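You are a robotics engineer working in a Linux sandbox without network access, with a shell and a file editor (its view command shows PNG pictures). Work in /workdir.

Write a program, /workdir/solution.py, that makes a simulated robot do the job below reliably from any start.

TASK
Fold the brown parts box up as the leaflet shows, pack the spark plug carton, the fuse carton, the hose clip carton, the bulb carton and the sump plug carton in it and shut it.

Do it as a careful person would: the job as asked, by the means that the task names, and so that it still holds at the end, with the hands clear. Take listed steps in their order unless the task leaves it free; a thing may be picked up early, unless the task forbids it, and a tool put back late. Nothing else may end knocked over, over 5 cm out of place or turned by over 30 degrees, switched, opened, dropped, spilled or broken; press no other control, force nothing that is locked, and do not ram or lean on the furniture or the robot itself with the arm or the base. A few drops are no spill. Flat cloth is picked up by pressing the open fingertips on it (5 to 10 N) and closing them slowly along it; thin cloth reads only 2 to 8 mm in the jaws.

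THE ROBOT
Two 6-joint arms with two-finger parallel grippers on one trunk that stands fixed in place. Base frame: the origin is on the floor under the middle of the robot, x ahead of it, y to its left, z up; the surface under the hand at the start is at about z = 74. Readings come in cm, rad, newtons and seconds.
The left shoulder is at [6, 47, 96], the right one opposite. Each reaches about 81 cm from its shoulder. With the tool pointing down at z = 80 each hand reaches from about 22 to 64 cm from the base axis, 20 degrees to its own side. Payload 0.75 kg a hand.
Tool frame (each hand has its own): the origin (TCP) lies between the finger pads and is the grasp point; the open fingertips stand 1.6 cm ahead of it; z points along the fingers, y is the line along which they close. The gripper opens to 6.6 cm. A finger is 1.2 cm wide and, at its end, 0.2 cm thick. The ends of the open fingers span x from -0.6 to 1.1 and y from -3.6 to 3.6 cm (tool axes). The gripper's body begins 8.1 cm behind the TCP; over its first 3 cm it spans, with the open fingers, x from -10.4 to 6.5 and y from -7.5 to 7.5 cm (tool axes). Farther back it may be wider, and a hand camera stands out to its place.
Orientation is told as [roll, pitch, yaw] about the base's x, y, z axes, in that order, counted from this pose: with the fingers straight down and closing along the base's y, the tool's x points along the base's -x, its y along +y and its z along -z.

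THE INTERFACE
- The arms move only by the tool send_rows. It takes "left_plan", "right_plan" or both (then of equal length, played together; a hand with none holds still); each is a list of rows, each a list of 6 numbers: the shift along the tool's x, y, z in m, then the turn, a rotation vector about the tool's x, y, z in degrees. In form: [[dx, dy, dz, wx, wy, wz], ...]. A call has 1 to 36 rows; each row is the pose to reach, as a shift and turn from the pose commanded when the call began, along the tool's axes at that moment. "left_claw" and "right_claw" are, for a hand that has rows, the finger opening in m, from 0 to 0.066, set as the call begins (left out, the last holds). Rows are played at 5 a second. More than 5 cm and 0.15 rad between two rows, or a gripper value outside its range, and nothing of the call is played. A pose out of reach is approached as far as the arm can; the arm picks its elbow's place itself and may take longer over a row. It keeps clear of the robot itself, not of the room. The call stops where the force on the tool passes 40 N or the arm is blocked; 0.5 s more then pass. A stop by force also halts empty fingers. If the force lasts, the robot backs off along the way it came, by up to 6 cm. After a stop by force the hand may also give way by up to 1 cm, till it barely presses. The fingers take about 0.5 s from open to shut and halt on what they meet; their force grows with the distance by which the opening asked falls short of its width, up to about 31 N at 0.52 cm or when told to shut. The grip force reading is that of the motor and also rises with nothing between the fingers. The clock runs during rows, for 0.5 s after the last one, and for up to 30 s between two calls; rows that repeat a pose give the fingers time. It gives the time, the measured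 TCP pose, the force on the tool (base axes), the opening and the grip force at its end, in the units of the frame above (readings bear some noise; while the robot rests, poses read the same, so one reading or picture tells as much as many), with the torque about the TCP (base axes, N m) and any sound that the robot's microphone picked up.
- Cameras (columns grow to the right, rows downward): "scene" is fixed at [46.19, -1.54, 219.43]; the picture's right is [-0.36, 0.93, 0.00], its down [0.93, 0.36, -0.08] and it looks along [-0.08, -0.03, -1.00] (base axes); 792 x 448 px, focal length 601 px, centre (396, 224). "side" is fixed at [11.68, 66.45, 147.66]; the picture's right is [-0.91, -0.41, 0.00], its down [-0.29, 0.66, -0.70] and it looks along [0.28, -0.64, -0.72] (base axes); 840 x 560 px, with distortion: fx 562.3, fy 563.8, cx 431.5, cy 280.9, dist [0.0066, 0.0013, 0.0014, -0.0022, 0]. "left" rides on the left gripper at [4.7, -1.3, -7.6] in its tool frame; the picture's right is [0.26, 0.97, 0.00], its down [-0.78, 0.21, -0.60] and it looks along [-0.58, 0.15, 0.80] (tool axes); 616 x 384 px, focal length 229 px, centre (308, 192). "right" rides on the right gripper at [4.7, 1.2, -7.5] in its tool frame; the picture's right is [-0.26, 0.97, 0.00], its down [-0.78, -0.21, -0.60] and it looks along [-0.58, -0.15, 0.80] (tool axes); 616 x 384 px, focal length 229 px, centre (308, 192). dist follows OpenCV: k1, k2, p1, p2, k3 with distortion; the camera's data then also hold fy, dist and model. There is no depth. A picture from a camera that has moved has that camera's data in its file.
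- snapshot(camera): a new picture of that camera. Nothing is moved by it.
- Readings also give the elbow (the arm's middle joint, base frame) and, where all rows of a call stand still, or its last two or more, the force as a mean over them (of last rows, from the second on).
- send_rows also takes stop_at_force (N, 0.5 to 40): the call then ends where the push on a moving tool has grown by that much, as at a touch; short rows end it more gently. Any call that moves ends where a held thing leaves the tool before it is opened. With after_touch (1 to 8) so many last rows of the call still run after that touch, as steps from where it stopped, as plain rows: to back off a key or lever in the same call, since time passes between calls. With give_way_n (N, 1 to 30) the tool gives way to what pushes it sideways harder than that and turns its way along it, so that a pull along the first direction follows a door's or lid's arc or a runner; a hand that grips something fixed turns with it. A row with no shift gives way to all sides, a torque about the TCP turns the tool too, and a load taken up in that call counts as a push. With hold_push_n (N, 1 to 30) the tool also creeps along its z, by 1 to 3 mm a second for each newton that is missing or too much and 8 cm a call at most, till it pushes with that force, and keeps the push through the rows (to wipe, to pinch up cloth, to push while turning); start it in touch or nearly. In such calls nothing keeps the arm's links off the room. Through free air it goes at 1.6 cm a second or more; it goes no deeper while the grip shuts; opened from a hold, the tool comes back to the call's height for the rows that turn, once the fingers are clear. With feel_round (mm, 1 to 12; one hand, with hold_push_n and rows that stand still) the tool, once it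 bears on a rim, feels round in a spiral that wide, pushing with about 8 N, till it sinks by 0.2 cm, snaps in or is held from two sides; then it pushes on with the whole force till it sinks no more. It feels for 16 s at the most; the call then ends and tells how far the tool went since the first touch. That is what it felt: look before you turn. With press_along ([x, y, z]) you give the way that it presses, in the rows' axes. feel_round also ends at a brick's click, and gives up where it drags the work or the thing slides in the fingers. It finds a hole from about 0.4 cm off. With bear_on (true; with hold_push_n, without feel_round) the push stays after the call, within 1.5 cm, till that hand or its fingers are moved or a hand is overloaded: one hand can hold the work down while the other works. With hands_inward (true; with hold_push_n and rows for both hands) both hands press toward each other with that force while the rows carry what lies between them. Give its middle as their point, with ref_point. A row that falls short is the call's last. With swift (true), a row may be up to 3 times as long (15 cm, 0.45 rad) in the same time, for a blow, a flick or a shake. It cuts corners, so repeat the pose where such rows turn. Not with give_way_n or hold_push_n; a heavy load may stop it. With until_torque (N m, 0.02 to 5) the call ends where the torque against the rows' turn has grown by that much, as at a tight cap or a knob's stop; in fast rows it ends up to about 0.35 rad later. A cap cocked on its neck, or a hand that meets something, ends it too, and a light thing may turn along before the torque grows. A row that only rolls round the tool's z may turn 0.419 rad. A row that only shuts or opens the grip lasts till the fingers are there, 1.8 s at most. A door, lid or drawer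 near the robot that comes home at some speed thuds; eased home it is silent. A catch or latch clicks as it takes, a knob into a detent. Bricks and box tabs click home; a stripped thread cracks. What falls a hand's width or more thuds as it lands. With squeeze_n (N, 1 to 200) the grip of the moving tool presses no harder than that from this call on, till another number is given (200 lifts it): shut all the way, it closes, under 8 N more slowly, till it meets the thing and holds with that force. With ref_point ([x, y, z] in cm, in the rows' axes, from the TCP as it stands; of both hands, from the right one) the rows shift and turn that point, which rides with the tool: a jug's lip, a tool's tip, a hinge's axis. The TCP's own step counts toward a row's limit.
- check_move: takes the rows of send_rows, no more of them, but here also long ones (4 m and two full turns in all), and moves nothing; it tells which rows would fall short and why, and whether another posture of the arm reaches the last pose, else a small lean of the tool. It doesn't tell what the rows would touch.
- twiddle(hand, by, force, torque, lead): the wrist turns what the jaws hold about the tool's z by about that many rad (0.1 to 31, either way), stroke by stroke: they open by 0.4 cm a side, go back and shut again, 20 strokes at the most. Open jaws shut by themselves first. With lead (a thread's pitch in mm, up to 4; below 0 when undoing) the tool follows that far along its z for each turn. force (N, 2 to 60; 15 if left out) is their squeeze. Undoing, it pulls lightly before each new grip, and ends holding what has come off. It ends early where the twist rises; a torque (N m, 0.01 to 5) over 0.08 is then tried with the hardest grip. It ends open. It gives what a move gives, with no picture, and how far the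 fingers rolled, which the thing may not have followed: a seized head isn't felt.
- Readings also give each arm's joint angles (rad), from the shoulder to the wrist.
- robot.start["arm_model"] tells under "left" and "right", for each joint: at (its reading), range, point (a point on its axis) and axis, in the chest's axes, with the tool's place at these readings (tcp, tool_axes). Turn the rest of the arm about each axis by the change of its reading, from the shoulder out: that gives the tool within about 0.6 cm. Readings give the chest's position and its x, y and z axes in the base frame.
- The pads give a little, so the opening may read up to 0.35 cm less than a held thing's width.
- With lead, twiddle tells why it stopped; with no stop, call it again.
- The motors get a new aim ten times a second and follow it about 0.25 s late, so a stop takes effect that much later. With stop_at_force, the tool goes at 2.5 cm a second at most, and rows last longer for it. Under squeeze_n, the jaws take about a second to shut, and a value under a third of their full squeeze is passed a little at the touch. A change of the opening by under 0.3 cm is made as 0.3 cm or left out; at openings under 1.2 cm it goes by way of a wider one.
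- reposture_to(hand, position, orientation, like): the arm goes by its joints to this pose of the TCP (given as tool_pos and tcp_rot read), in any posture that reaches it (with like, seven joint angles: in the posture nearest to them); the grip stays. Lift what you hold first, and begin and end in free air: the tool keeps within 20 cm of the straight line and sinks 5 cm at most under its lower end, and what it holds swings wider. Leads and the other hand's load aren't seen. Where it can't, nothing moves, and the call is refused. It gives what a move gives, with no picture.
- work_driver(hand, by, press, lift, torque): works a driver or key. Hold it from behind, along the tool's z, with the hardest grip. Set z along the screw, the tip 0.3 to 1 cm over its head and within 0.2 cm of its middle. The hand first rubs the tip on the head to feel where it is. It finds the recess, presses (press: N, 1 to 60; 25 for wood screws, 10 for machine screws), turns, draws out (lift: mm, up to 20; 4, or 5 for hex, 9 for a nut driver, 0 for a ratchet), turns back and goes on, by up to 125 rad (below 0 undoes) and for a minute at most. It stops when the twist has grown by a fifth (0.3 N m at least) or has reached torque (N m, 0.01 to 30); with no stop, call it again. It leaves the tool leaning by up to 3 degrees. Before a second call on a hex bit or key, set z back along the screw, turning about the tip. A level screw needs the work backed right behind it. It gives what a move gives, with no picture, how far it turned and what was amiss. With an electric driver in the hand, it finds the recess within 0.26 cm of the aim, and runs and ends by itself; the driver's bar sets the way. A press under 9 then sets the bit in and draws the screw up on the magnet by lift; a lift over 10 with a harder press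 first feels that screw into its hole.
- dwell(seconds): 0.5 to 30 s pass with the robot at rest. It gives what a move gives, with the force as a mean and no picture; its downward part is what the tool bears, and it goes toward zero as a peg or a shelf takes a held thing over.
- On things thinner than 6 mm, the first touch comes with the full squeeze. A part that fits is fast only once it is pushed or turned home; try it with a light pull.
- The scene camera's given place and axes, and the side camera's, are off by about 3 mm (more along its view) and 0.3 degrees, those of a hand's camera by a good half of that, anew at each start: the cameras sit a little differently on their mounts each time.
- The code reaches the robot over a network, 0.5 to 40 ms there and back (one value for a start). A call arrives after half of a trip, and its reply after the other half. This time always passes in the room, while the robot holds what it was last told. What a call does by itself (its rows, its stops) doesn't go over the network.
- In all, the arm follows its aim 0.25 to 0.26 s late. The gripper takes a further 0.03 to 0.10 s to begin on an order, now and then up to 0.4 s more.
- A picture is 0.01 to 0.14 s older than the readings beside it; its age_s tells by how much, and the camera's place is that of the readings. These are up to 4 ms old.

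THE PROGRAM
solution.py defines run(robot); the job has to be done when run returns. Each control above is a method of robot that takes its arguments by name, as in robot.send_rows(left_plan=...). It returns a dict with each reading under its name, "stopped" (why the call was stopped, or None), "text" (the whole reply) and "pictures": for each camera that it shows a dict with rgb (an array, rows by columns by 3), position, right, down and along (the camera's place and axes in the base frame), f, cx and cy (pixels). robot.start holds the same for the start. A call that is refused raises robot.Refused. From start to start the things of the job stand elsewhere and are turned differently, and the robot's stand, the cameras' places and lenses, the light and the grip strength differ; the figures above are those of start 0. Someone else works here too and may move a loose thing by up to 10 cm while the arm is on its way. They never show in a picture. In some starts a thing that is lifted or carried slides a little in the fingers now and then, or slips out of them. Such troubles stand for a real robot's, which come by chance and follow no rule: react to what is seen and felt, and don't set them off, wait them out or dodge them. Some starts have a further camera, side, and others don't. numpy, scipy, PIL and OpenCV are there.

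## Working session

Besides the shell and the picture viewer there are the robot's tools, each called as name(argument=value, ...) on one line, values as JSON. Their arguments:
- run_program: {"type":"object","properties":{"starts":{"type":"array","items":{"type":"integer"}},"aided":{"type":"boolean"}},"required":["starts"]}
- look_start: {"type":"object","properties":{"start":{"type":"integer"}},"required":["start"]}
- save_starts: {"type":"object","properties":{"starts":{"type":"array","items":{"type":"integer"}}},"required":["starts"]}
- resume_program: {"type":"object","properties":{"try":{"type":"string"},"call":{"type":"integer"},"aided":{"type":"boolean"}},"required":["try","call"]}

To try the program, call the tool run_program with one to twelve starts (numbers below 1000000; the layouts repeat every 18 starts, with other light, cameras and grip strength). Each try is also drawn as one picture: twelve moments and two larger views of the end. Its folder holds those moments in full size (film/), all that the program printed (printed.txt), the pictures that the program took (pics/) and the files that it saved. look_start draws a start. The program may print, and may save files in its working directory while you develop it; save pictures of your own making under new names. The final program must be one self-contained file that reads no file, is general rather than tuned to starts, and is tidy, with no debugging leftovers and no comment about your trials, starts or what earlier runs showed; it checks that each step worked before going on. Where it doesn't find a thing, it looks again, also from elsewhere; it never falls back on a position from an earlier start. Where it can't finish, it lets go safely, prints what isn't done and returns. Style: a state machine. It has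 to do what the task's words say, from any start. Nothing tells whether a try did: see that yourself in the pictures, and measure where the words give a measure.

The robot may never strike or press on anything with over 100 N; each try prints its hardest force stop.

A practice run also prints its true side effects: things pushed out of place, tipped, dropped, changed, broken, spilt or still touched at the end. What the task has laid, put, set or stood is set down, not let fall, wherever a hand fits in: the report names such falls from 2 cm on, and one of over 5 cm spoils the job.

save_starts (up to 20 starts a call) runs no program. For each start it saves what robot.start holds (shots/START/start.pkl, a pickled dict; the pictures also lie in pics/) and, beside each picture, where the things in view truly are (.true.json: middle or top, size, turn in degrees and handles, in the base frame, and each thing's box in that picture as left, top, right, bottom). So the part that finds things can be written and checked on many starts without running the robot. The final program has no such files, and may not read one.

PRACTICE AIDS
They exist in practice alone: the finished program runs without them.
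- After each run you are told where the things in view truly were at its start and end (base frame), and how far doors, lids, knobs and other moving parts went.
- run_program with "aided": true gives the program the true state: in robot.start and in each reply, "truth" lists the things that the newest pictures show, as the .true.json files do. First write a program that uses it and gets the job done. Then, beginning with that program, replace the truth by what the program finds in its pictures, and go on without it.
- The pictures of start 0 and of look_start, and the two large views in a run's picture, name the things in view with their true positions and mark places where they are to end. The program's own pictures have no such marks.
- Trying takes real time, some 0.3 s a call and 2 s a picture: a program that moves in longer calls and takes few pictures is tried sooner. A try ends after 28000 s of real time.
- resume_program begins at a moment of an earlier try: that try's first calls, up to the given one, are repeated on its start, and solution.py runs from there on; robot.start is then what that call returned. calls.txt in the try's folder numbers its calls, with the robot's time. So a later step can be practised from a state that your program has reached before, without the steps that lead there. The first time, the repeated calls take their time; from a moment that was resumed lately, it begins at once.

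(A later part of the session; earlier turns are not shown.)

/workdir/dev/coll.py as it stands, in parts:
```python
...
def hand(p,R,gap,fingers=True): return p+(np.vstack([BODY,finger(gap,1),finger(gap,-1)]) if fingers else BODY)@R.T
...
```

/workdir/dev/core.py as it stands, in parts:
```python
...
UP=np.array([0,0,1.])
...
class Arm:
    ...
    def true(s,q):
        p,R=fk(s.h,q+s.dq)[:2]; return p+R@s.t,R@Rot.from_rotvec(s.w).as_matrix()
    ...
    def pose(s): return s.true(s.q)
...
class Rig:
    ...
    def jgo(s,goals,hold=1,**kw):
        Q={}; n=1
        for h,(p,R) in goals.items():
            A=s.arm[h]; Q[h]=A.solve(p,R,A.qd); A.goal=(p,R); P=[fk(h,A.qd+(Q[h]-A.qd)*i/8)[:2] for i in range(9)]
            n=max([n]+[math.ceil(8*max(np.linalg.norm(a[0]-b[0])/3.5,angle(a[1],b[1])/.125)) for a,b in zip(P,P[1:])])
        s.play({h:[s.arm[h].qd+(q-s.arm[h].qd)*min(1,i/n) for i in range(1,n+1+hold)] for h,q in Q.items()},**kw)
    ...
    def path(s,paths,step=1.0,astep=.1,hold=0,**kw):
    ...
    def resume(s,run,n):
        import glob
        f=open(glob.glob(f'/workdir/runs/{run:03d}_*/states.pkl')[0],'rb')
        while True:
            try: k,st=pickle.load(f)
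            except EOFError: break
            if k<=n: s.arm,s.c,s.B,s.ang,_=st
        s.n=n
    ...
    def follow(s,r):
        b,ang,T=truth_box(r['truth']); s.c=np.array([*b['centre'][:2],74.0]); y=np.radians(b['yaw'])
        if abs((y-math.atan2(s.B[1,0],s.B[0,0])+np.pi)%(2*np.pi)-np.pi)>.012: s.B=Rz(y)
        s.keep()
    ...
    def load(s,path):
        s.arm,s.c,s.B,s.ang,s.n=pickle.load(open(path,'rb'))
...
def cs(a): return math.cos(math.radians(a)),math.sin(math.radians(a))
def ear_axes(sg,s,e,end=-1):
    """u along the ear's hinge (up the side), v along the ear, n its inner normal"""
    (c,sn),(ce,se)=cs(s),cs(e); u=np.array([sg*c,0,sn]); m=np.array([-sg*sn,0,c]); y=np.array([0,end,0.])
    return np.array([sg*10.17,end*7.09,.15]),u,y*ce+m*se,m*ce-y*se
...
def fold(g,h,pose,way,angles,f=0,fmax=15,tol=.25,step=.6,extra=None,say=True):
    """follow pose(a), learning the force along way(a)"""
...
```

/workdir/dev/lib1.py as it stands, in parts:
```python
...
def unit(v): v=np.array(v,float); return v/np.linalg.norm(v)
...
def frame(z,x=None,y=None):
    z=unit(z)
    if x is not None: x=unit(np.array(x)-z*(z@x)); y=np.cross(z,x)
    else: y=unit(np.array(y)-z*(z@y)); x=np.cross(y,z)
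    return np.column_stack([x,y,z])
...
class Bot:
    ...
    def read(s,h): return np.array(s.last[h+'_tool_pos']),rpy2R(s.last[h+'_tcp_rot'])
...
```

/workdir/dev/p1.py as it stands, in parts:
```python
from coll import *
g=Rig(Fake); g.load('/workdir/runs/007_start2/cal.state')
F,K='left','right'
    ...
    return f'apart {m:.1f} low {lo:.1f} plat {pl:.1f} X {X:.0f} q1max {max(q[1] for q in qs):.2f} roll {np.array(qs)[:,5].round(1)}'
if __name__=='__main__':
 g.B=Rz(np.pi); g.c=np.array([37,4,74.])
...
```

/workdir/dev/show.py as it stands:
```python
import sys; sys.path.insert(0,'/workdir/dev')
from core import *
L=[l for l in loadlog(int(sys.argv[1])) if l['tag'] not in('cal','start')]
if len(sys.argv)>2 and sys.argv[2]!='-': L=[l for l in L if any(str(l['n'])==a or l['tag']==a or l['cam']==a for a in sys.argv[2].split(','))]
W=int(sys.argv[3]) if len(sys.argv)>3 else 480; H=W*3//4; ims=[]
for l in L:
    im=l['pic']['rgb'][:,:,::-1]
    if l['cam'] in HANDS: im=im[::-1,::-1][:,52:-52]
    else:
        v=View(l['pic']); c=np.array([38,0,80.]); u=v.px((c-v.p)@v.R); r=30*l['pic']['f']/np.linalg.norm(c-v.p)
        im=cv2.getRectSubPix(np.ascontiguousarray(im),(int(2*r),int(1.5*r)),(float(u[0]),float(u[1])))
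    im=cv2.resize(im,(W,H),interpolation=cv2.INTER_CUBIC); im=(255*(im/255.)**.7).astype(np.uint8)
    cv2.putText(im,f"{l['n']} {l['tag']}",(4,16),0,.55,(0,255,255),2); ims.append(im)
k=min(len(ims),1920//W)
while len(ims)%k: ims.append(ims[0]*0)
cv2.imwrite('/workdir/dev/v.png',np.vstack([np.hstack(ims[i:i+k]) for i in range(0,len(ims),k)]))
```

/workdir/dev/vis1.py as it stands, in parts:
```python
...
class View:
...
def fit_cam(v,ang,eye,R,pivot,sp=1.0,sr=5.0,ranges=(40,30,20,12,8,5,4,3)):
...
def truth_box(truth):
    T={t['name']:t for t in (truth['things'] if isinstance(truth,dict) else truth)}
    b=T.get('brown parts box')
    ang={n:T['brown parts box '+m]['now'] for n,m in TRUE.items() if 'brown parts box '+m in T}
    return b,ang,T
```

```bash
cd /workdir; cat runs/015*/out.txt | cut -c1-150; python dev/show.py 15 - 384
```

```text
[[-0.99  0.11 -0.09]
 [ 0.15  0.78 -0.61]
 [ 0.   -0.62 -0.79]]
(50) l tip [ 13.81 -12.72   4.25] off [ 0.   -0.02 -0.  ] F [ 0.31 -0.76 -0.6 ] gap 6.6 t 93.6
(51) l tip [ 13.8  -10.33   3.81] off [-0.   -0.13  0.05] F [ 2.79 -1.11  0.9 ] gap 6.6 t 95.5
[52] under left ([41.0, 2.0, 74.1], 172.0, 0) {'fear+': 18.8}
(53) l tip [13.46 -9.79  2.43] off [-0.32  0.    0.97] F [  8.72 -13.98  26.9 ] gap 3.42 t 98.0
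[54] near left ([41.0, 2.0, 74.1], 172.0, 0) {'fear+': 24.3}
(55) l tip [13.66 -8.73  2.19] off [-0.11 -0.16  0.14] F [ 1.   -1.98 -1.2 ] gap 2.01 t 99.6
(56) l tip [13.59 -8.62  2.26] off [-0.18 -0.05  0.21] F [ 1.78 -3.18  0.8 ] gap 0.18 t 101.4
[57] grip left ([41.0, 2.0, 74.1], 172.0, 0) {'fear+': 51.6}
(58) l tip [13.35 -8.63  2.76] off [ 0.2  -0.03 -0.12] F [ 2.72 -1.32 -1.8 ] gap 0.24 t 102.6
     a 15.0 f 2.0 err 0.22 c 0.29
(59) l tip [13.01 -8.73  3.26] off [ 0.63 -0.03 -0.24] F [ 4.48  0.46 -4.8 ] gap 0.33 t 103.5
     a 30 f 2.8 err 0.65 c 0.37
(60) l tip [12.68 -8.78  3.56] off [ 0.3  -0.08  0.07] F [ 8.42 -1.59 -1.  ] gap 0.24 t 104.5
     a 30 f 4.5 err 0.21 c 0.37
[61] s30 left ([41.0, 2.0, 74.1], 172.0, 0) {'side+': 23.1, 'fear+': 48.5}
(62) l tip [11.81 -8.97  4.16] off [ 0.24 -0.09  0.33] F [11.17 -3.11  6.6 ] gap 0.21 t 105.7
     a 45.0 f 4.5 err 0.13 c 0.44
(63) l tip [10.82 -9.19  4.45] off [-0.03 -0.07  0.55] F [11.25 -1.58 10.7 ] gap 0.18 t 107.1
     a 60 f 4.8 err -0.00 c 0.47
[64] s60 left ([41.0, 2.0, 74.1], 172.0, 0) {'side+': 58.4, 'fear+': 32.8}
(65) l tip [10.19 -9.45  4.36] off [-0.18 -0.07  0.55] F [ 7.93  1.06 13.  ] gap 0.18 t 108.6
     a 75.0 f 4.8 err 0.05 c 0.43
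(66) l tip [ 9.76 -9.6   4.32] off [-0.42 -0.09  0.58] F [8.97 0.2  8.1 ] gap 0.18 t 110.2
     a 90 f 4.9 err -0.42 c 0.35
(67) l tip [ 9.76 -9.6   4.3 ] off [-0.41 -0.1   0.56] F [ 6.67 -2.76  8.6 ] gap 0.18 t 111.1
     a 90 f 3.7 err -0.41 c 0.35
(68) l tip [ 9.73 -9.59  4.32] off [-0.45 -0.08  0.58] F [ 7.61 -4.34 11.2 ] gap 0.18 t 112.1
     a 90 f 2.5 err -0.45 c 0.35
(69) l tip [ 9.78 -9.6   4.31] off [-0.4  -0.09  0.57] F [ 5.02 -4.62  8.3 ] gap 0.18 t 113.0
     a 90 f 1.3 err -0.40 c 0.35
(70) l tip [ 9.78 -9.59  4.31] off [-0.39 -0.09  0.57] F [ 3.55 -3.52  9.8 ] gap 0.18 t 114.0
     a 90 f 0.1 err -0.39 c 0.35
[71] s90 left ([41.1, 1.9, 74.1], 172.0, 0) {'side+': 90.6}
(72) l tip [ 9.69 -9.6   4.32] off [-0.41 -0.13  0.55] F [ 3.15 -3.58 12.5 ] gap 0.18 t 115.4
     a 98.0 f -1.0 err -0.35 c 0.20
(73) l tip [ 9.63 -9.52  4.33] off [-0.33 -0.16  0.51] F [ 0.23 -0.88  9.5 ] gap 0.18 t 116.8
     a 106 f -2.8 err -0.29 c 0.18
(74) l tip [ 9.64 -9.54  4.28] off [-0.31 -0.18  0.46] F [ 1.01 -2.78 10.4 ] gap 0.18 t 117.7
     a 106 f -3.0 err -0.25 c 0.18
(75) l tip [ 9.6  -9.52  4.31] off [-0.35 -0.16  0.48] F [ 0.03 -3.63 10.9 ] gap 0.18 t 118.7
     a 106 f -3.0 err -0.30 c 0.18
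(76) l tip [ 9.6  -9.52  4.31] off [-0.36 -0.16  0.48] F [ 1.74 -3.59 11.6 ] gap 0.18 t 119.6
     a 106 f -3.0 err -0.31 c 0.18
(77) l tip [ 9.59 -9.52  4.3 ] off [-0.36 -0.16  0.47] F [ 1.97 -3.75 12.  ] gap 0.18 t 120.6
     a 106 f -3.0 err -0.31 c 0.18
[78] s106 left ([41.1, 1.9, 74.1], 172.0, 0) {'side+': 104.6, 'fear+': -18.6}
[-0.2  4.4 10.2]
[80] held side ([41.0, 1.9, 74.1], 172.0, 0) {'side+': 105.1, 'fear+': -18.6}
(81) l tip [ 9.55 -9.49  4.3 ] off [-0.41 -0.12  0.47] F [ 3.67 -5.73  9.6 ] gap 0.18 t 128.5
[82] lax left ([41.0, 1.9, 74.1], 172.0, 0) {'side+': 105.5, 'fear+': -18.8}
(83) l tip [10.09 -9.71  3.65] off [-0.08 -0.22 -0.1 ] F [-2.96  0.88 -1.4 ] gap 6.57 t 130.5
(84) l tip [ 10.16 -12.55   7.64] off [-0.01  0.02 -0.05] F [-2.12  0.7  -1.7 ] gap 6.57 t 132.3
[85] off left ([41.1, 1.9, 74.1], 172.0, 0) {'side+': 61.4, 'fear+': 2.4}
[86] off side ([41.1, 1.9, 74.1], 172.0, 0) {'side+': 61.4, 'fear+': 2.4}
105.32822227478027
```

```bash
cd /workdir; cat dev/overview.py; python - <<'EOF'
import json,glob
for n in range(18):
    T={}
    for f in glob.glob(f'/workdir/shots/{n}/pics/*.true.json'):
        d=json.load(open(f)); 
        for t in (d['things'] if isinstance(d,dict) else d): T[t['name']]=t
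    b=T['brown parts box']
    print(n,b['centre'][:2],b['yaw'],' '.join(f"{k.split()[0]}({t['centre'][0]:.0f},{t['centre'][1]:.0f},{t['yaw']:.0f})" for k,t in T.items() if 'brown' not in k and 'goal' not in k))
EOF
```

```text
import pickle, json, numpy as np, cv2, glob
ims=[]
for i in range(18):
    s=pickle.load(open(f'shots/{i}/start.pkl','rb'))
    th={}
    for f in glob.glob(f'shots/{i}/pics/*.true.json'):
        for t in json.load(open(f))['things']: th[t['name']]=t
    b=th['brown parts box']
    print(i,list(s['pictures']),'box',b['centre'],b['size'],b['yaw'],th['brown parts box inside']['size'], 'scene',np.round(s['pictures']['scene']['position'],0), s['pictures']['scene']['f'],s['pictures']['scene']['rgb'].shape,s['pictures']['left']['f'],s['pictures']['left']['rgb'].shape)
    print('    L',s['left_tool_pos'],'R',s['right_tool_pos'], s['arm_model']['left']['point'][1], s['chest position'])
    for n,t in th.items():
        if 'box' not in n: print('    ',n,t['centre'],t.get('size'),t.get('yaw'))
    im=cv2.resize(s['pictures']['scene']['rgb'][:,:,::-1],(660,373)).copy()
    cv2.putText(im,str(i),(10,30),0,1,(0,255,255),2)
    ims.append(im)
for k in range(2):
    cv2.imwrite(f'dev/ov{k}.png',np.vstack([np.hstack(ims[k*9+r*3:k*9+r*3+3]) for r in range(3)]))
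0 [35.1, 8.7] -168.0 spark(30,39,-17) fuse(56,24,50) hose(42,37,148) bulb(54,-30,-71) sump(38,-46,-159)
1 [36.6, 5.7] 161.0 spark(26,30,-7) fuse(60,26,2) hose(42,34,-71) bulb(38,-36,110) sump(46,-34,-59)
2 [41.0, 2.0] 172.0 spark(27,42,19) fuse(43,45,35) hose(54,32,151) bulb(44,-41,-85) sump(34,-36,161)
3 [38.7, 0.5] 162.0 spark(49,24,-124) fuse(40,29,-97) hose(33,26,-98) bulb(30,-43,-70) sump(50,-41,-22)
4 [35.8, 2.8] 173.0 spark(38,28,137) fuse(27,44,-16) hose(62,23,-3) bulb(24,-45,-106) sump(43,-40,-117)
5 [39.3, 6.6] -175.0 spark(40,38,147) fuse(55,26,48) hose(65,38,20) bulb(40,-47,89) sump(42,-30,137)
6 [39.1, -0.9] 173.0 spark(26,31,137) fuse(39,34,-114) hose(54,25,-91) bulb(58,-43,179) sump(24,-60,19)
7 [44.1, -9.6] 27.0 spark(49,45,159) fuse(34,30,-106) hose(59,26,-25) bulb(27,-30,-145) sump(45,-36,61)
8 [38.9, 14.3] 171.0 spark(32,49,36) fuse(56,46,164) hose(43,39,-160) bulb(38,-49,134) sump(50,-32,-40)
9 [43.3, 3.7] 171.0 spark(26,44,0) fuse(37,44,117) hose(42,34,141) bulb(50,-32,116) sump(66,-34,178)
10 [42.6, 4.8] -174.0 spark(32,31,39) fuse(64,34,89) hose(35,42,37) bulb(26,-39,-57) sump(54,-41,44)
11 [45.1, 1.1] 159.0 spark(43,38,-79) fuse(60,25,-13) hose(41,28,66) bulb(30,-40,-54) sump(52,-33,-175)
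12 [39.5, 0.4] -160.0 spark(39,42,33) fuse(44,30,-91) hose(59,25,-107) bulb(38,-34,115) sump(38,-42,-158)
13 [41.0, -6.7] 158.0 spark(64,8,-98) fuse(45,23,165) hose(22,29,-90) bulb(42,-45,72) sump(26,-45,-138)
14 [35.1, -3.8] 145.0 spark(29,34,-163) fuse(32,22,117) hose(56,22,164) bulb(35,-42,135) sump(56,-46,38)
15 [44.2, 5.6] 171.0 spark(39,34,-120) fuse(25,28,162) hose(45,48,133) bulb(26,-28,14) sump(58,-29,2)
16 [41.2, 6.2] 162.0 spark(36,35,-131) fuse(25,30,-62) hose(49,34,-102) bulb(30,-40,147) sump(46,-33,28)
17 [40.2, -10.6] -15.0 spark(26,24,-52) fuse(37,38,-91) hose(50,33,43) bulb(25,-32,50) sump(48,-42,120)
```

View /workdir/dev/ov0.png

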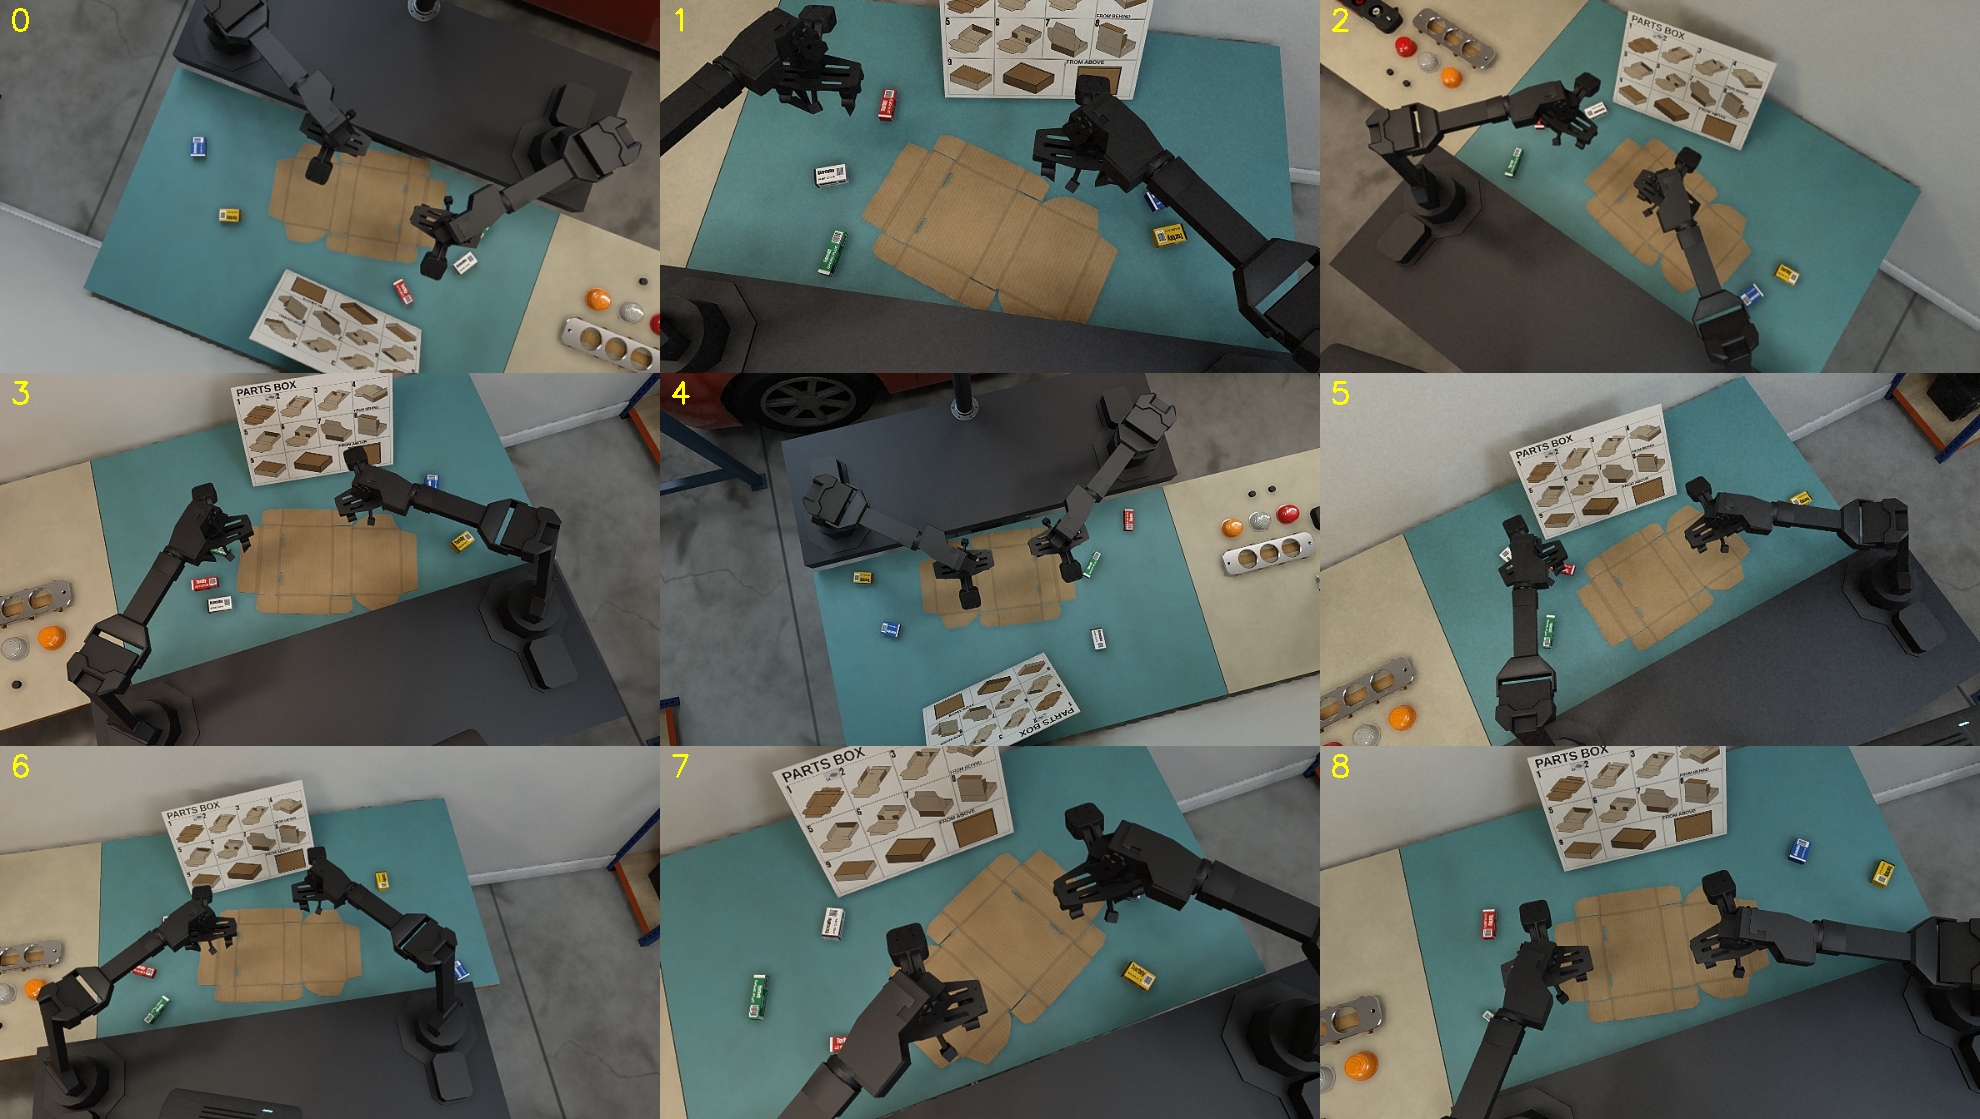

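View /workdir/dev/ov1.png

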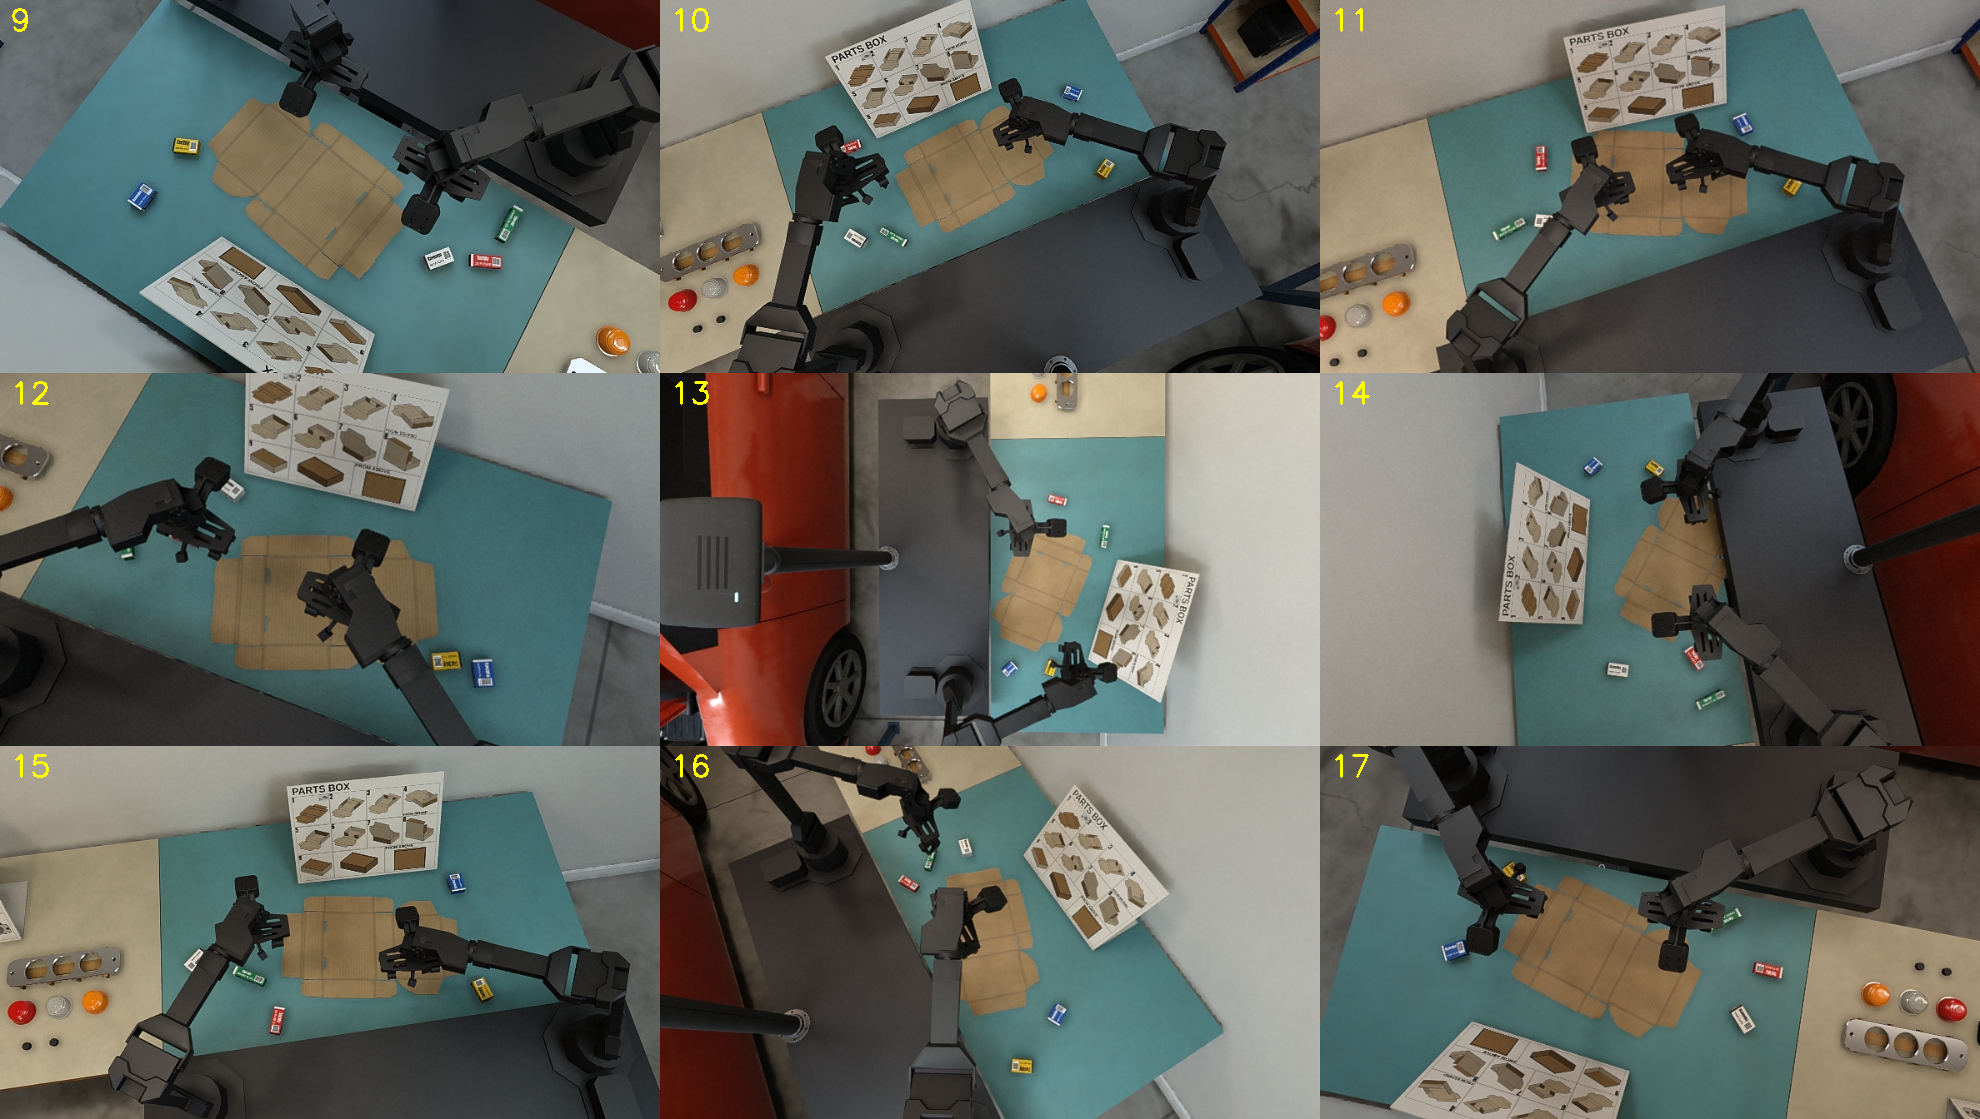

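```bash
cd /workdir; cat > dev/job.py <<'EOF'
from core import *
X,Y=np.array([1.,0,0]),np.array([0,1.,0])
def tilt(deg,toward):
    c,s=cs(deg); return -UP*c-unit(toward)*s
class Job(Rig):
    F,K='left','right'
    def at(s,pt,z,x,finger=None,gap=6.6,depth=1.6):
        """pose that brings a fingertip (the one on the side `finger`; else the point between them) to pt"""
        R=frame(s.B@z,x=s.B@np.array(x,float)); y=0 if finger is None else gap/2*np.sign(R[:,1]@(s.B@finger))
        return s.c+s.B@np.array(pt,float)-R@[.25,y,depth],R
    def up(s,h,dz,**kw): p,R=s.arm[h].goal; s.path({h:[(p+UP*dz,R)]},step=2.5,say=False,**kw)
    def back(s,h,d,**kw): p,R=s.arm[h].goal; s.path({h:[(p-R[:,2]*d,R)]},step=2.5,say=False,**kw)
    def relax(s,h,**kw): s.path({h:[s.arm[h].goal]},hold=2,push={h:[0,0,0]},say=False,**kw)
    def reach(s,h,pose,above,gap,**kw):
        A=s.arm[h]; A.bias[:]=0
        s.jgo({h:(pose[0]+UP*above,pose[1])},claw={h:gap},say=False,hold=0)
        s.path({h:[pose]},step=2,hold=1,learn=True,say=False); s.settle([h],say=False,**kw)
    def hold(s,h,x,y,force=25,lam=30,toward=None,xd=X,above=8,z=.3):
        zd=tilt(lam,(Y if h==s.K else -Y) if toward is None else toward)
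        s.reach(h,s.at([x,y,z+1.2],zd,xd),above,0,tol=.3)
        s.path({h:[s.at([x,y,z+.25],zd,xd)]},hold=1,step=.3,say=False)
        s.path({h:[s.at([x,y,z+.25],zd,xd)]},hold=2,push={h:[0,0,-force]})
    def unhold(s,h,dz=9): s.relax(h); s.up(h,dz)
    def look(s,h,tag=''):
        r=s.snap(h,tag)
        if r and truth_box(r['truth'])[0]: s.follow(r)
    def lift_ear(s,sg,f=4.5,top=46):
        F=s.F; z=tilt(15,-Y); T=lambda y,h:s.at([sg*12.8,y,h],z,X,-Y)
        s.reach(F,T(-14,1.2),8,6.6)
        s.path({F:[T(-13.8,.4),T(-13.6,.25),T(-13.1,.25)]},hold=2,step=.2,say=False)
        s.path({F:[T(-13.1,.25)]},hold=2,push={F:[0,f,0]})
        for a in np.linspace(0,top,4)[1:]:
            c,sn=cs(a); s.path({F:[T(-7.09-6*c,.25+6*sn)]},step=.2,push={F:[0,f*c,-f*sn]})
        s.relax(F); s.path({F:[T(-15,5.5)]},say=False); s.look(F,'ear')
    def ear_pose(s,sg,a,lam=38,pin=(3.7,1.6),back=0):
        c,sn=cs(lam); z=tilt(lam,-Y); e=math.degrees(math.atan(cs(a)[0]*c/sn)); o,u,v,n=ear_axes(sg,a,e)
        return s.at(o+u*pin[0]+v*pin[1]-z*back,z,np.cross(n,z)*-1,depth=1.2)
    def raise_side(s,sg):
        F=s.F; z=tilt(38,-Y); P=lambda a,**k:s.ear_pose(sg,a,**k); T=lambda y,h:s.at([sg*13.87,y,h],z,X,-Y,4.6)
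        s.path({F:[T(-15,3),T(-14.6,.8)]},claw={F:4.6},hold=1,learn=True,say=False)
        s.path({F:[T(-10.9,.6)]},step=.5)
        s.path({F:[P(0,back=1.3)]},claw={F:1.6},step=.4,hold=1,say=False)
        s.path({F:[P(0)]},step=.4,hold=1,say=False); s.path({F:[P(0)]},claw={F:0},hold=3)
        way=lambda a:unit(s.B.T@(P(a+1)[0]-P(a-1)[0]))
        for a0,a,f in ((0,15,3),(15,35,4.5),(35,60,4.5),(60,85,3),(85,108,1)):
            s.path({F:[P(b) for b in np.linspace(a0,a,5)[1:]]},step=.5,push={F:f*way(a)})
        s.dwell(4); s.look(F,'raised')
        s.relax(F); s.path({F:[P(90)]},claw={F:6.6},hold=1,say=False)
    def crease_side(s,sg,top=146):
        F=s.F; z=tilt(38,-Y); xd=s.B.T@s.arm[F].goal[1][:,0]; u=3.9
        def T(a): c,sn=cs(a); return s.at([sg*(10.17+u*c+.15*sn),-2.5,.5+u*sn-.15*c],z,xd,sg*X)
        way=lambda a:np.array([-sg*cs(a)[1],0,cs(a)[0]])
        s.path({F:[s.at([sg*13.8,-2.5,3.6],z,xd,sg*X)]},say=False)
        s.path({F:[T(90)]},step=.6,push={F:way(90)*2})
        fold(s,F,T,way,[90,110,130,top],3,tol=.1,fmax=20); s.dwell(8); s.look(F,'creased')
        s.path({F:[T(top-10)]},push={F:[0,0,0]},say=False)
        s.path({F:[T(a) for a in np.arange(top-20,65,-10)]},say=False); s.back(F,7); s.look(F,'off')
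    def fold_ear(s,h,sg,end,top=140):
        z=tilt(35,end*Y-sg*.35*X); r=4.8
        def T(a,out=0):
            c,sn=cs(a); d=np.array([-sg*sn,end*c,0]); n=np.array([-sg*c,-end*sn,0])
            return s.at(np.array([sg*10.17,end*7.09,2.])+d*r-n*(.6+out),z,X)
        way=lambda a:np.array([-sg*cs(a)[0],-end*cs(a)[1],0])
        s.reach(h,T(0,2.),8,0,tol=.3)
        s.path({h:[T(a) for a in np.arange(0,91,15)]},step=.8,push={h:way(90)*1}); s.look(h,'90')
        fold(s,h,T,way,[90,120,top],1.5,tol=.15,fmax=6); s.dwell(8); s.look(h,'creased')
        s.path({h:[T(a) for a in np.arange(top-10,55,-15)]},push={h:[0,0,0]},say=False); s.up(h,8); s.look(h,'off')
EOF
cat > dev/dry.py <<'EOF'
from job import *
from coll import hand,cdist,Fake
import job,builtins
class Dry(Job):
    def __init__(s,c=(39.5,4),yaw=180,state=None):
        Rig.__init__(s,Fake); s.load('/workdir/runs/007_start2/cal.state'); s.c=np.array([*c,74.]); s.B=Rz(np.radians(yaw)); s.clear()
        if state: s.resume(*state)
    def clear(s): s.w=dict(apart=99,low=99,plat=99,leaf=0,q1=0,roll=0,q4=9,wall=99)
    def snap(s,*a,**k): pass
    def dwell(s,t): pass
    def keep(s): pass
    def settle(s,*a,**k): pass
    def play(s,Q,claw=None,push=None,**kw):
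        n=max(map(len,Q.values())); w=s.w
        for h,c in (claw or {}).items(): s.arm[h].gap=c
        for k in range(n):
            for h,q in Q.items():
                A=s.arm[h]; q=q[min(k,len(q)-1)]
                if abs(q-A.qd).max()>.5: print('JUMP',h,A.qd,q)
                A.q=A.qd=q; w['q1']=max(w['q1'],q[1]); w['roll']=max(w['roll'],abs(q[5])); w['q4']=min(w['q4'],abs(q[4]))
            P={h:hand(*A.pose,A.gap) for h,A in s.arm.items()}; w['apart']=min(w['apart'],cdist(*P.values()).min())
            for h in Q:
                b=hand(*s.arm[h].pose,0,False); p=P[h]; w['low']=min(w['low'],b[:,2].min()-74)
                w['plat']=min(w['plat'],np.hypot((p[:,0]-18).clip(0),(p[:,2]-83.3).clip(0)).min()); w['leaf']=max(w['leaf'],(p[:,0]-.8*(p[:,2]-74)).max())
                l=abs((b-s.c)@s.B); w['wall']=min(w['wall'],np.linalg.norm((l-[10.3,7.6,5.6]).clip(0),axis=1).min())
    def do(s,name,*a,**k):
        s.clear(); pr=builtins.print; builtins.print=lambda *a,**k:pr(*a) if a and a[0]=='JUMP' else None
        try: getattr(s,name)(*a,**k); err=''
        except Exception as e: err=repr(e)
        builtins.print=pr; print(f'{name}{a}',' '.join(f'{k} {v:.1f}' if k!='q1' else f'q1 {v:.2f}' for k,v in s.w.items()),err)
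if __name__=='__main__':
    g=Dry(); g.do('hold',g.K,0,2.5)
    for sg in (1,-1): g.do('lift_ear',sg); g.do('raise_side',sg); g.do('crease_side',sg)
    for sg in (-1,1): g.do('fold_ear',g.F,sg,-1)
EOF
cd dev; python dry.py
```

```text
hold('right', 0, 2.5) apart 35.2 low 4.4 plat 14.9 leaf 44.0 q1 0.87 roll 0.6 q4 0.6 wall 1.9 
lift_ear(1,) apart 9.5 low 7.7 plat 2.1 leaf 29.5 q1 0.43 roll 0.7 q4 0.4 wall 5.1 
raise_side(1,) apart 10.6 low 3.4 plat 1.1 leaf 31.6 q1 0.47 roll 1.4 q4 0.4 wall 5.7 
crease_side(1,) apart 3.7 low 4.1 plat 3.5 leaf 37.5 q1 0.60 roll 1.3 q4 0.4 wall 3.5 
lift_ear(-1,) apart 2.6 low 7.7 plat 9.0 leaf 55.1 q1 0.91 roll 1.3 q4 0.6 wall 5.1 
raise_side(-1,) apart 9.7 low 3.4 plat 23.6 leaf 58.3 q1 0.93 roll 2.2 q4 0.8 wall 5.4 
crease_side(-1,) apart 4.2 low 5.7 plat 17.7 leaf 51.0 q1 0.87 roll 1.7 q4 0.6 wall 3.5 
fold_ear('left', -1, -1) apart 3.1 low 4.8 plat 18.2 leaf 52.5 q1 0.74 roll 1.5 q4 0.4 wall 2.3 
fold_ear('left', 1, -1) apart 3.1 low 4.8 plat 4.0 leaf 41.3 q1 0.63 roll 0.5 q4 0.6 wall 3.1 
```

```bash
cd /workdir; python - <<'EOF'
s=open('dev/job.py').read()
s=s.replace("""        if r and truth_box(r['truth'])[0]: s.follow(r)
""","""        if not r or h not in HANDS: return
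        A=s.arm[h]; v=View(r['pictures'][h]); (p0,Ra),(p,R)=A.read,A.pose; D=R@Ra.T; eye=p+D@(v.p-p0); Rc=D@v.R
        b=truth_box(r['truth'])[0]
        if b and np.linalg.norm(s.c[:2]-b['centre'][:2])>1: s.follow(r)
        f=fit_cam(v,s.ang,s.B.T@(eye-s.c),s.B.T@Rc,s.B.T@(eye-s.c),.5,2,ranges=(20,12,8,5,4,3))
        if not f: print('    no fit'); return
        e,Rb=f['cam']; M=Rc@Rb.T; c=eye-M@e; yaw=math.atan2(M[1,0],M[0,0])
        print('    fit',f['n'],f['tot'],'%.2f'%f['rms'],c,'%.1f'%np.degrees(yaw),'tilt',np.degrees(M[:2,2]))
        if f['n']>60 and abs(c[2]-74)<.4: s.c=np.r_[c[:2],74]; s.B=Rz(yaw); s.keep()
    def drag(s,c,yaw,force=8):
        pts={s.F:np.array([0,-12,.55]),s.K:np.array([0,10,.55])}; R={}
        for h,pt in pts.items():
            out=unit((s.c+s.B@pt-SH[h])*[1,1,0]); R[h]=frame(tilt(22,-out),x=-out)
        T=lambda h,c,B,dz=0:(c+B@pts[h]+UP*dz-R[h]@[.25,0,1.6],R[h])
        s.jgo({h:T(h,s.c,s.B,8) for h in pts},claw={h:0 for h in pts},say=False,hold=0)
        s.path({h:[T(h,s.c,s.B,1)] for h in pts},step=2,hold=1,learn=True,say=False)
        s.path({h:[T(h,s.c,s.B)] for h in pts},step=.3,hold=2,push={h:[0,0,-force] for h in pts})
        y0=math.atan2(s.B[1,0],s.B[0,0]); dy=(yaw-y0+np.pi)%(2*np.pi)-np.pi; c=np.array([*c,74.]); n=12
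        P={h:[T(h,s.c+(c-s.c)*k/n,Rz(y0+dy*k/n)) for k in range(n+1)] for h in pts}
        s.path({h:P[h][1:] for h in pts},step=2,hold=1,push={h:s.B.T@(unit(P[h][-1][0]-P[h][-2][0])*.25-UP)*force for h in pts})
        s.c,s.B=c,Rz(yaw)
        s.path({h:[s.arm[h].goal] for h in pts},hold=2,push={h:[0,0,0] for h in pts})
        s.path({h:[T(h,s.c,s.B,12)] for h in pts},step=2.5,say=False)
""")
s=s.replace("s.back(F,7); s.look(F,'off')","s.back(F,9); s.look(F,'off')")
open('dev/job.py','w').write(s)
EOF
cat > solution.py <<'EOF'
import sys; sys.path.insert(0,'/workdir/dev')
from job import *
def run(robot):
    sys.stdout=open('out.txt','w',buffering=1); t0=time.time()
    g=Job(robot); g.load('/workdir/runs/007_start2/cal.state')
    g.drag((39.5,4),np.pi); g.look(g.F,'dragged'); g.look(g.K,'dragged')
    g.hold(g.K,0,2.5)
    for sg in (1,-1): g.lift_ear(sg); g.raise_side(sg); g.crease_side(sg)
    for sg in (-1,1): g.fold_ear(g.F,sg,-1)
    g.snap('scene'); g.snap('side')
    print(time.time()-t0)
EOF
```

```text
(no output)
```

resume_program(try="007_start2", call=25, aided=true)

```text
start 2: the program ran to its end; ended at 249 s after 111 calls; force stops 1, the hardest at 40 N; side effects: kit box is still touched; picture: runs/016_start2/film.png
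truly, at the start (base frame, cm): brown parts box middle [41.0, 2.0, 74.1], turned 172.0 degrees; spark plug carton middle [27.0, 41.8, 75.1], turned 19.0 degrees; brown parts box inside top [40.9, 1.8, 74.3], turned 172.0 degrees; fuse carton middle [42.8, 44.6, 75.0], turned 35.0 degrees; hose clip carton middle [54.2, 31.7, 75.2], turned 151.0 degrees; bulb carton middle [44.2, -41.0, 75.1], turned -85.0 degrees; sump plug carton middle [33.6, -35.9, 75.1], turned 161.0 degrees; brown parts box back wall middle [39.5, -8.0, 74.1], turned to -0.0 degrees (shut 90.0, open 0.0); brown parts box right back ear middle [26.9, -6.1, 74.1], turned to 0.0 degrees (shut 90.0, open 0.0); brown parts box right side middle [28.3, 3.8, 74.1], turned to 0.0 degrees (shut 90.0, open 0.0); brown parts box lid middle [38.2, -17.5, 74.1], turned to -0.0 degrees (shut 90.0, open 0.0); brown parts box right lid wing middle [26.5, -16.1, 74.1], turned to 0.0 degrees (shut 90.0, open 0.0); brown parts box inner wall middle [43.3, 17.8, 74.1], turned to -0.0 degrees (shut 90.0, open 0.0); brown parts box right front ear middle [29.7, 13.7, 74.1], turned to -0.0 degrees (shut 90.0, open 0.0); brown parts box wall top middle [42.9, 14.9, 74.1], turned to -0.0 degrees (shut 90.0, open 0.0); brown parts box left back ear middle [52.2, -9.8, 74.1], turned to 0.0 degrees (shut 90.0, open 0.0)
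truly, at the end (base frame, cm): brown parts box middle [40.2, 1.2, 74.1], turned -180.0 degrees; spark plug carton middle [27.0, 41.8, 75.1], turned 19.0 degrees; brown parts box inside top [40.2, 1.1, 74.3], turned -180.0 degrees; fuse carton middle [42.8, 44.6, 75.0], turned 35.0 degrees; hose clip carton middle [54.2, 31.7, 75.2], turned 151.0 degrees; bulb carton middle [44.2, -41.0, 75.1], turned -85.0 degrees; sump plug carton middle [33.6, -35.9, 75.1], turned 161.0 degrees; brown parts box back wall middle [40.3, -8.8, 74.1], turned to 0.0 degrees (shut 90.0, open 0.0); brown parts box front wall middle [40.2, 11.3, 74.1], turned to -0.0 degrees (shut 90.0, open 0.0); brown parts box left side middle [53.0, 1.3, 74.1], turned to 0.0 degrees (shut 90.0, open 0.0); brown parts box wall top middle [40.1, 14.3, 74.2], turned to 0.4 degrees (shut 90.0, open 0.0); brown parts box right front ear middle [27.4, 11.2, 74.3], turned to 2.8 degrees (shut 90.0, open 0.0); brown parts box inner wall middle [40.1, 17.2, 74.2], turned to -0.0 degrees (shut 90.0, open 0.0); brown parts box right side middle [27.4, 1.2, 74.2], turned to 0.0 degrees (shut 90.0, open 0.0); brown parts box left back ear middle [53.1, -8.7, 74.2], turned to 0.3 degrees (shut 90.0, open 0.0); brown parts box right back ear middle [27.5, -8.8, 74.2], turned to 0.3 degrees (shut 90.0, open 0.0)
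truly, parts that move: brown parts box back wall turns from 90 (shut) to 0 (open) degrees: -0 at the start, -0 to 0.1 on the way, 0 at the end; brown parts box right back ear turns from 90 (shut) to 0 (open) degrees: 0 at the start, 0 to 0.3 on the way, 0.3 at the end; brown parts box right side turns from 90 (shut) to 0 (open) degrees: 0 at the start, 0 to 0.2 on the way, 0 at the end; brown parts box lid turns from 90 (shut) to 0 (open) degrees: -0 at the start, -0 to -0 on the way, 0 at the end; brown parts box right lid wing turns from 90 (shut) to 0 (open) degrees: 0 at the start, 0 to 0 on the way, 0 at the end; brown parts box inner wall turns from 90 (shut) to 0 (open) degrees: -0 at the start, -0 to -0 on the way, -0 at the end; brown parts box right front ear turns from 90 (shut) to 0 (open) degrees: -0 at the start, -0 to 14.1 on the way, 2.8 at the end; brown parts box wall top turns from 90 (shut) to 0 (open) degrees: -0 at the start, -0 to 0.7 on the way, 0.4 at the end
```

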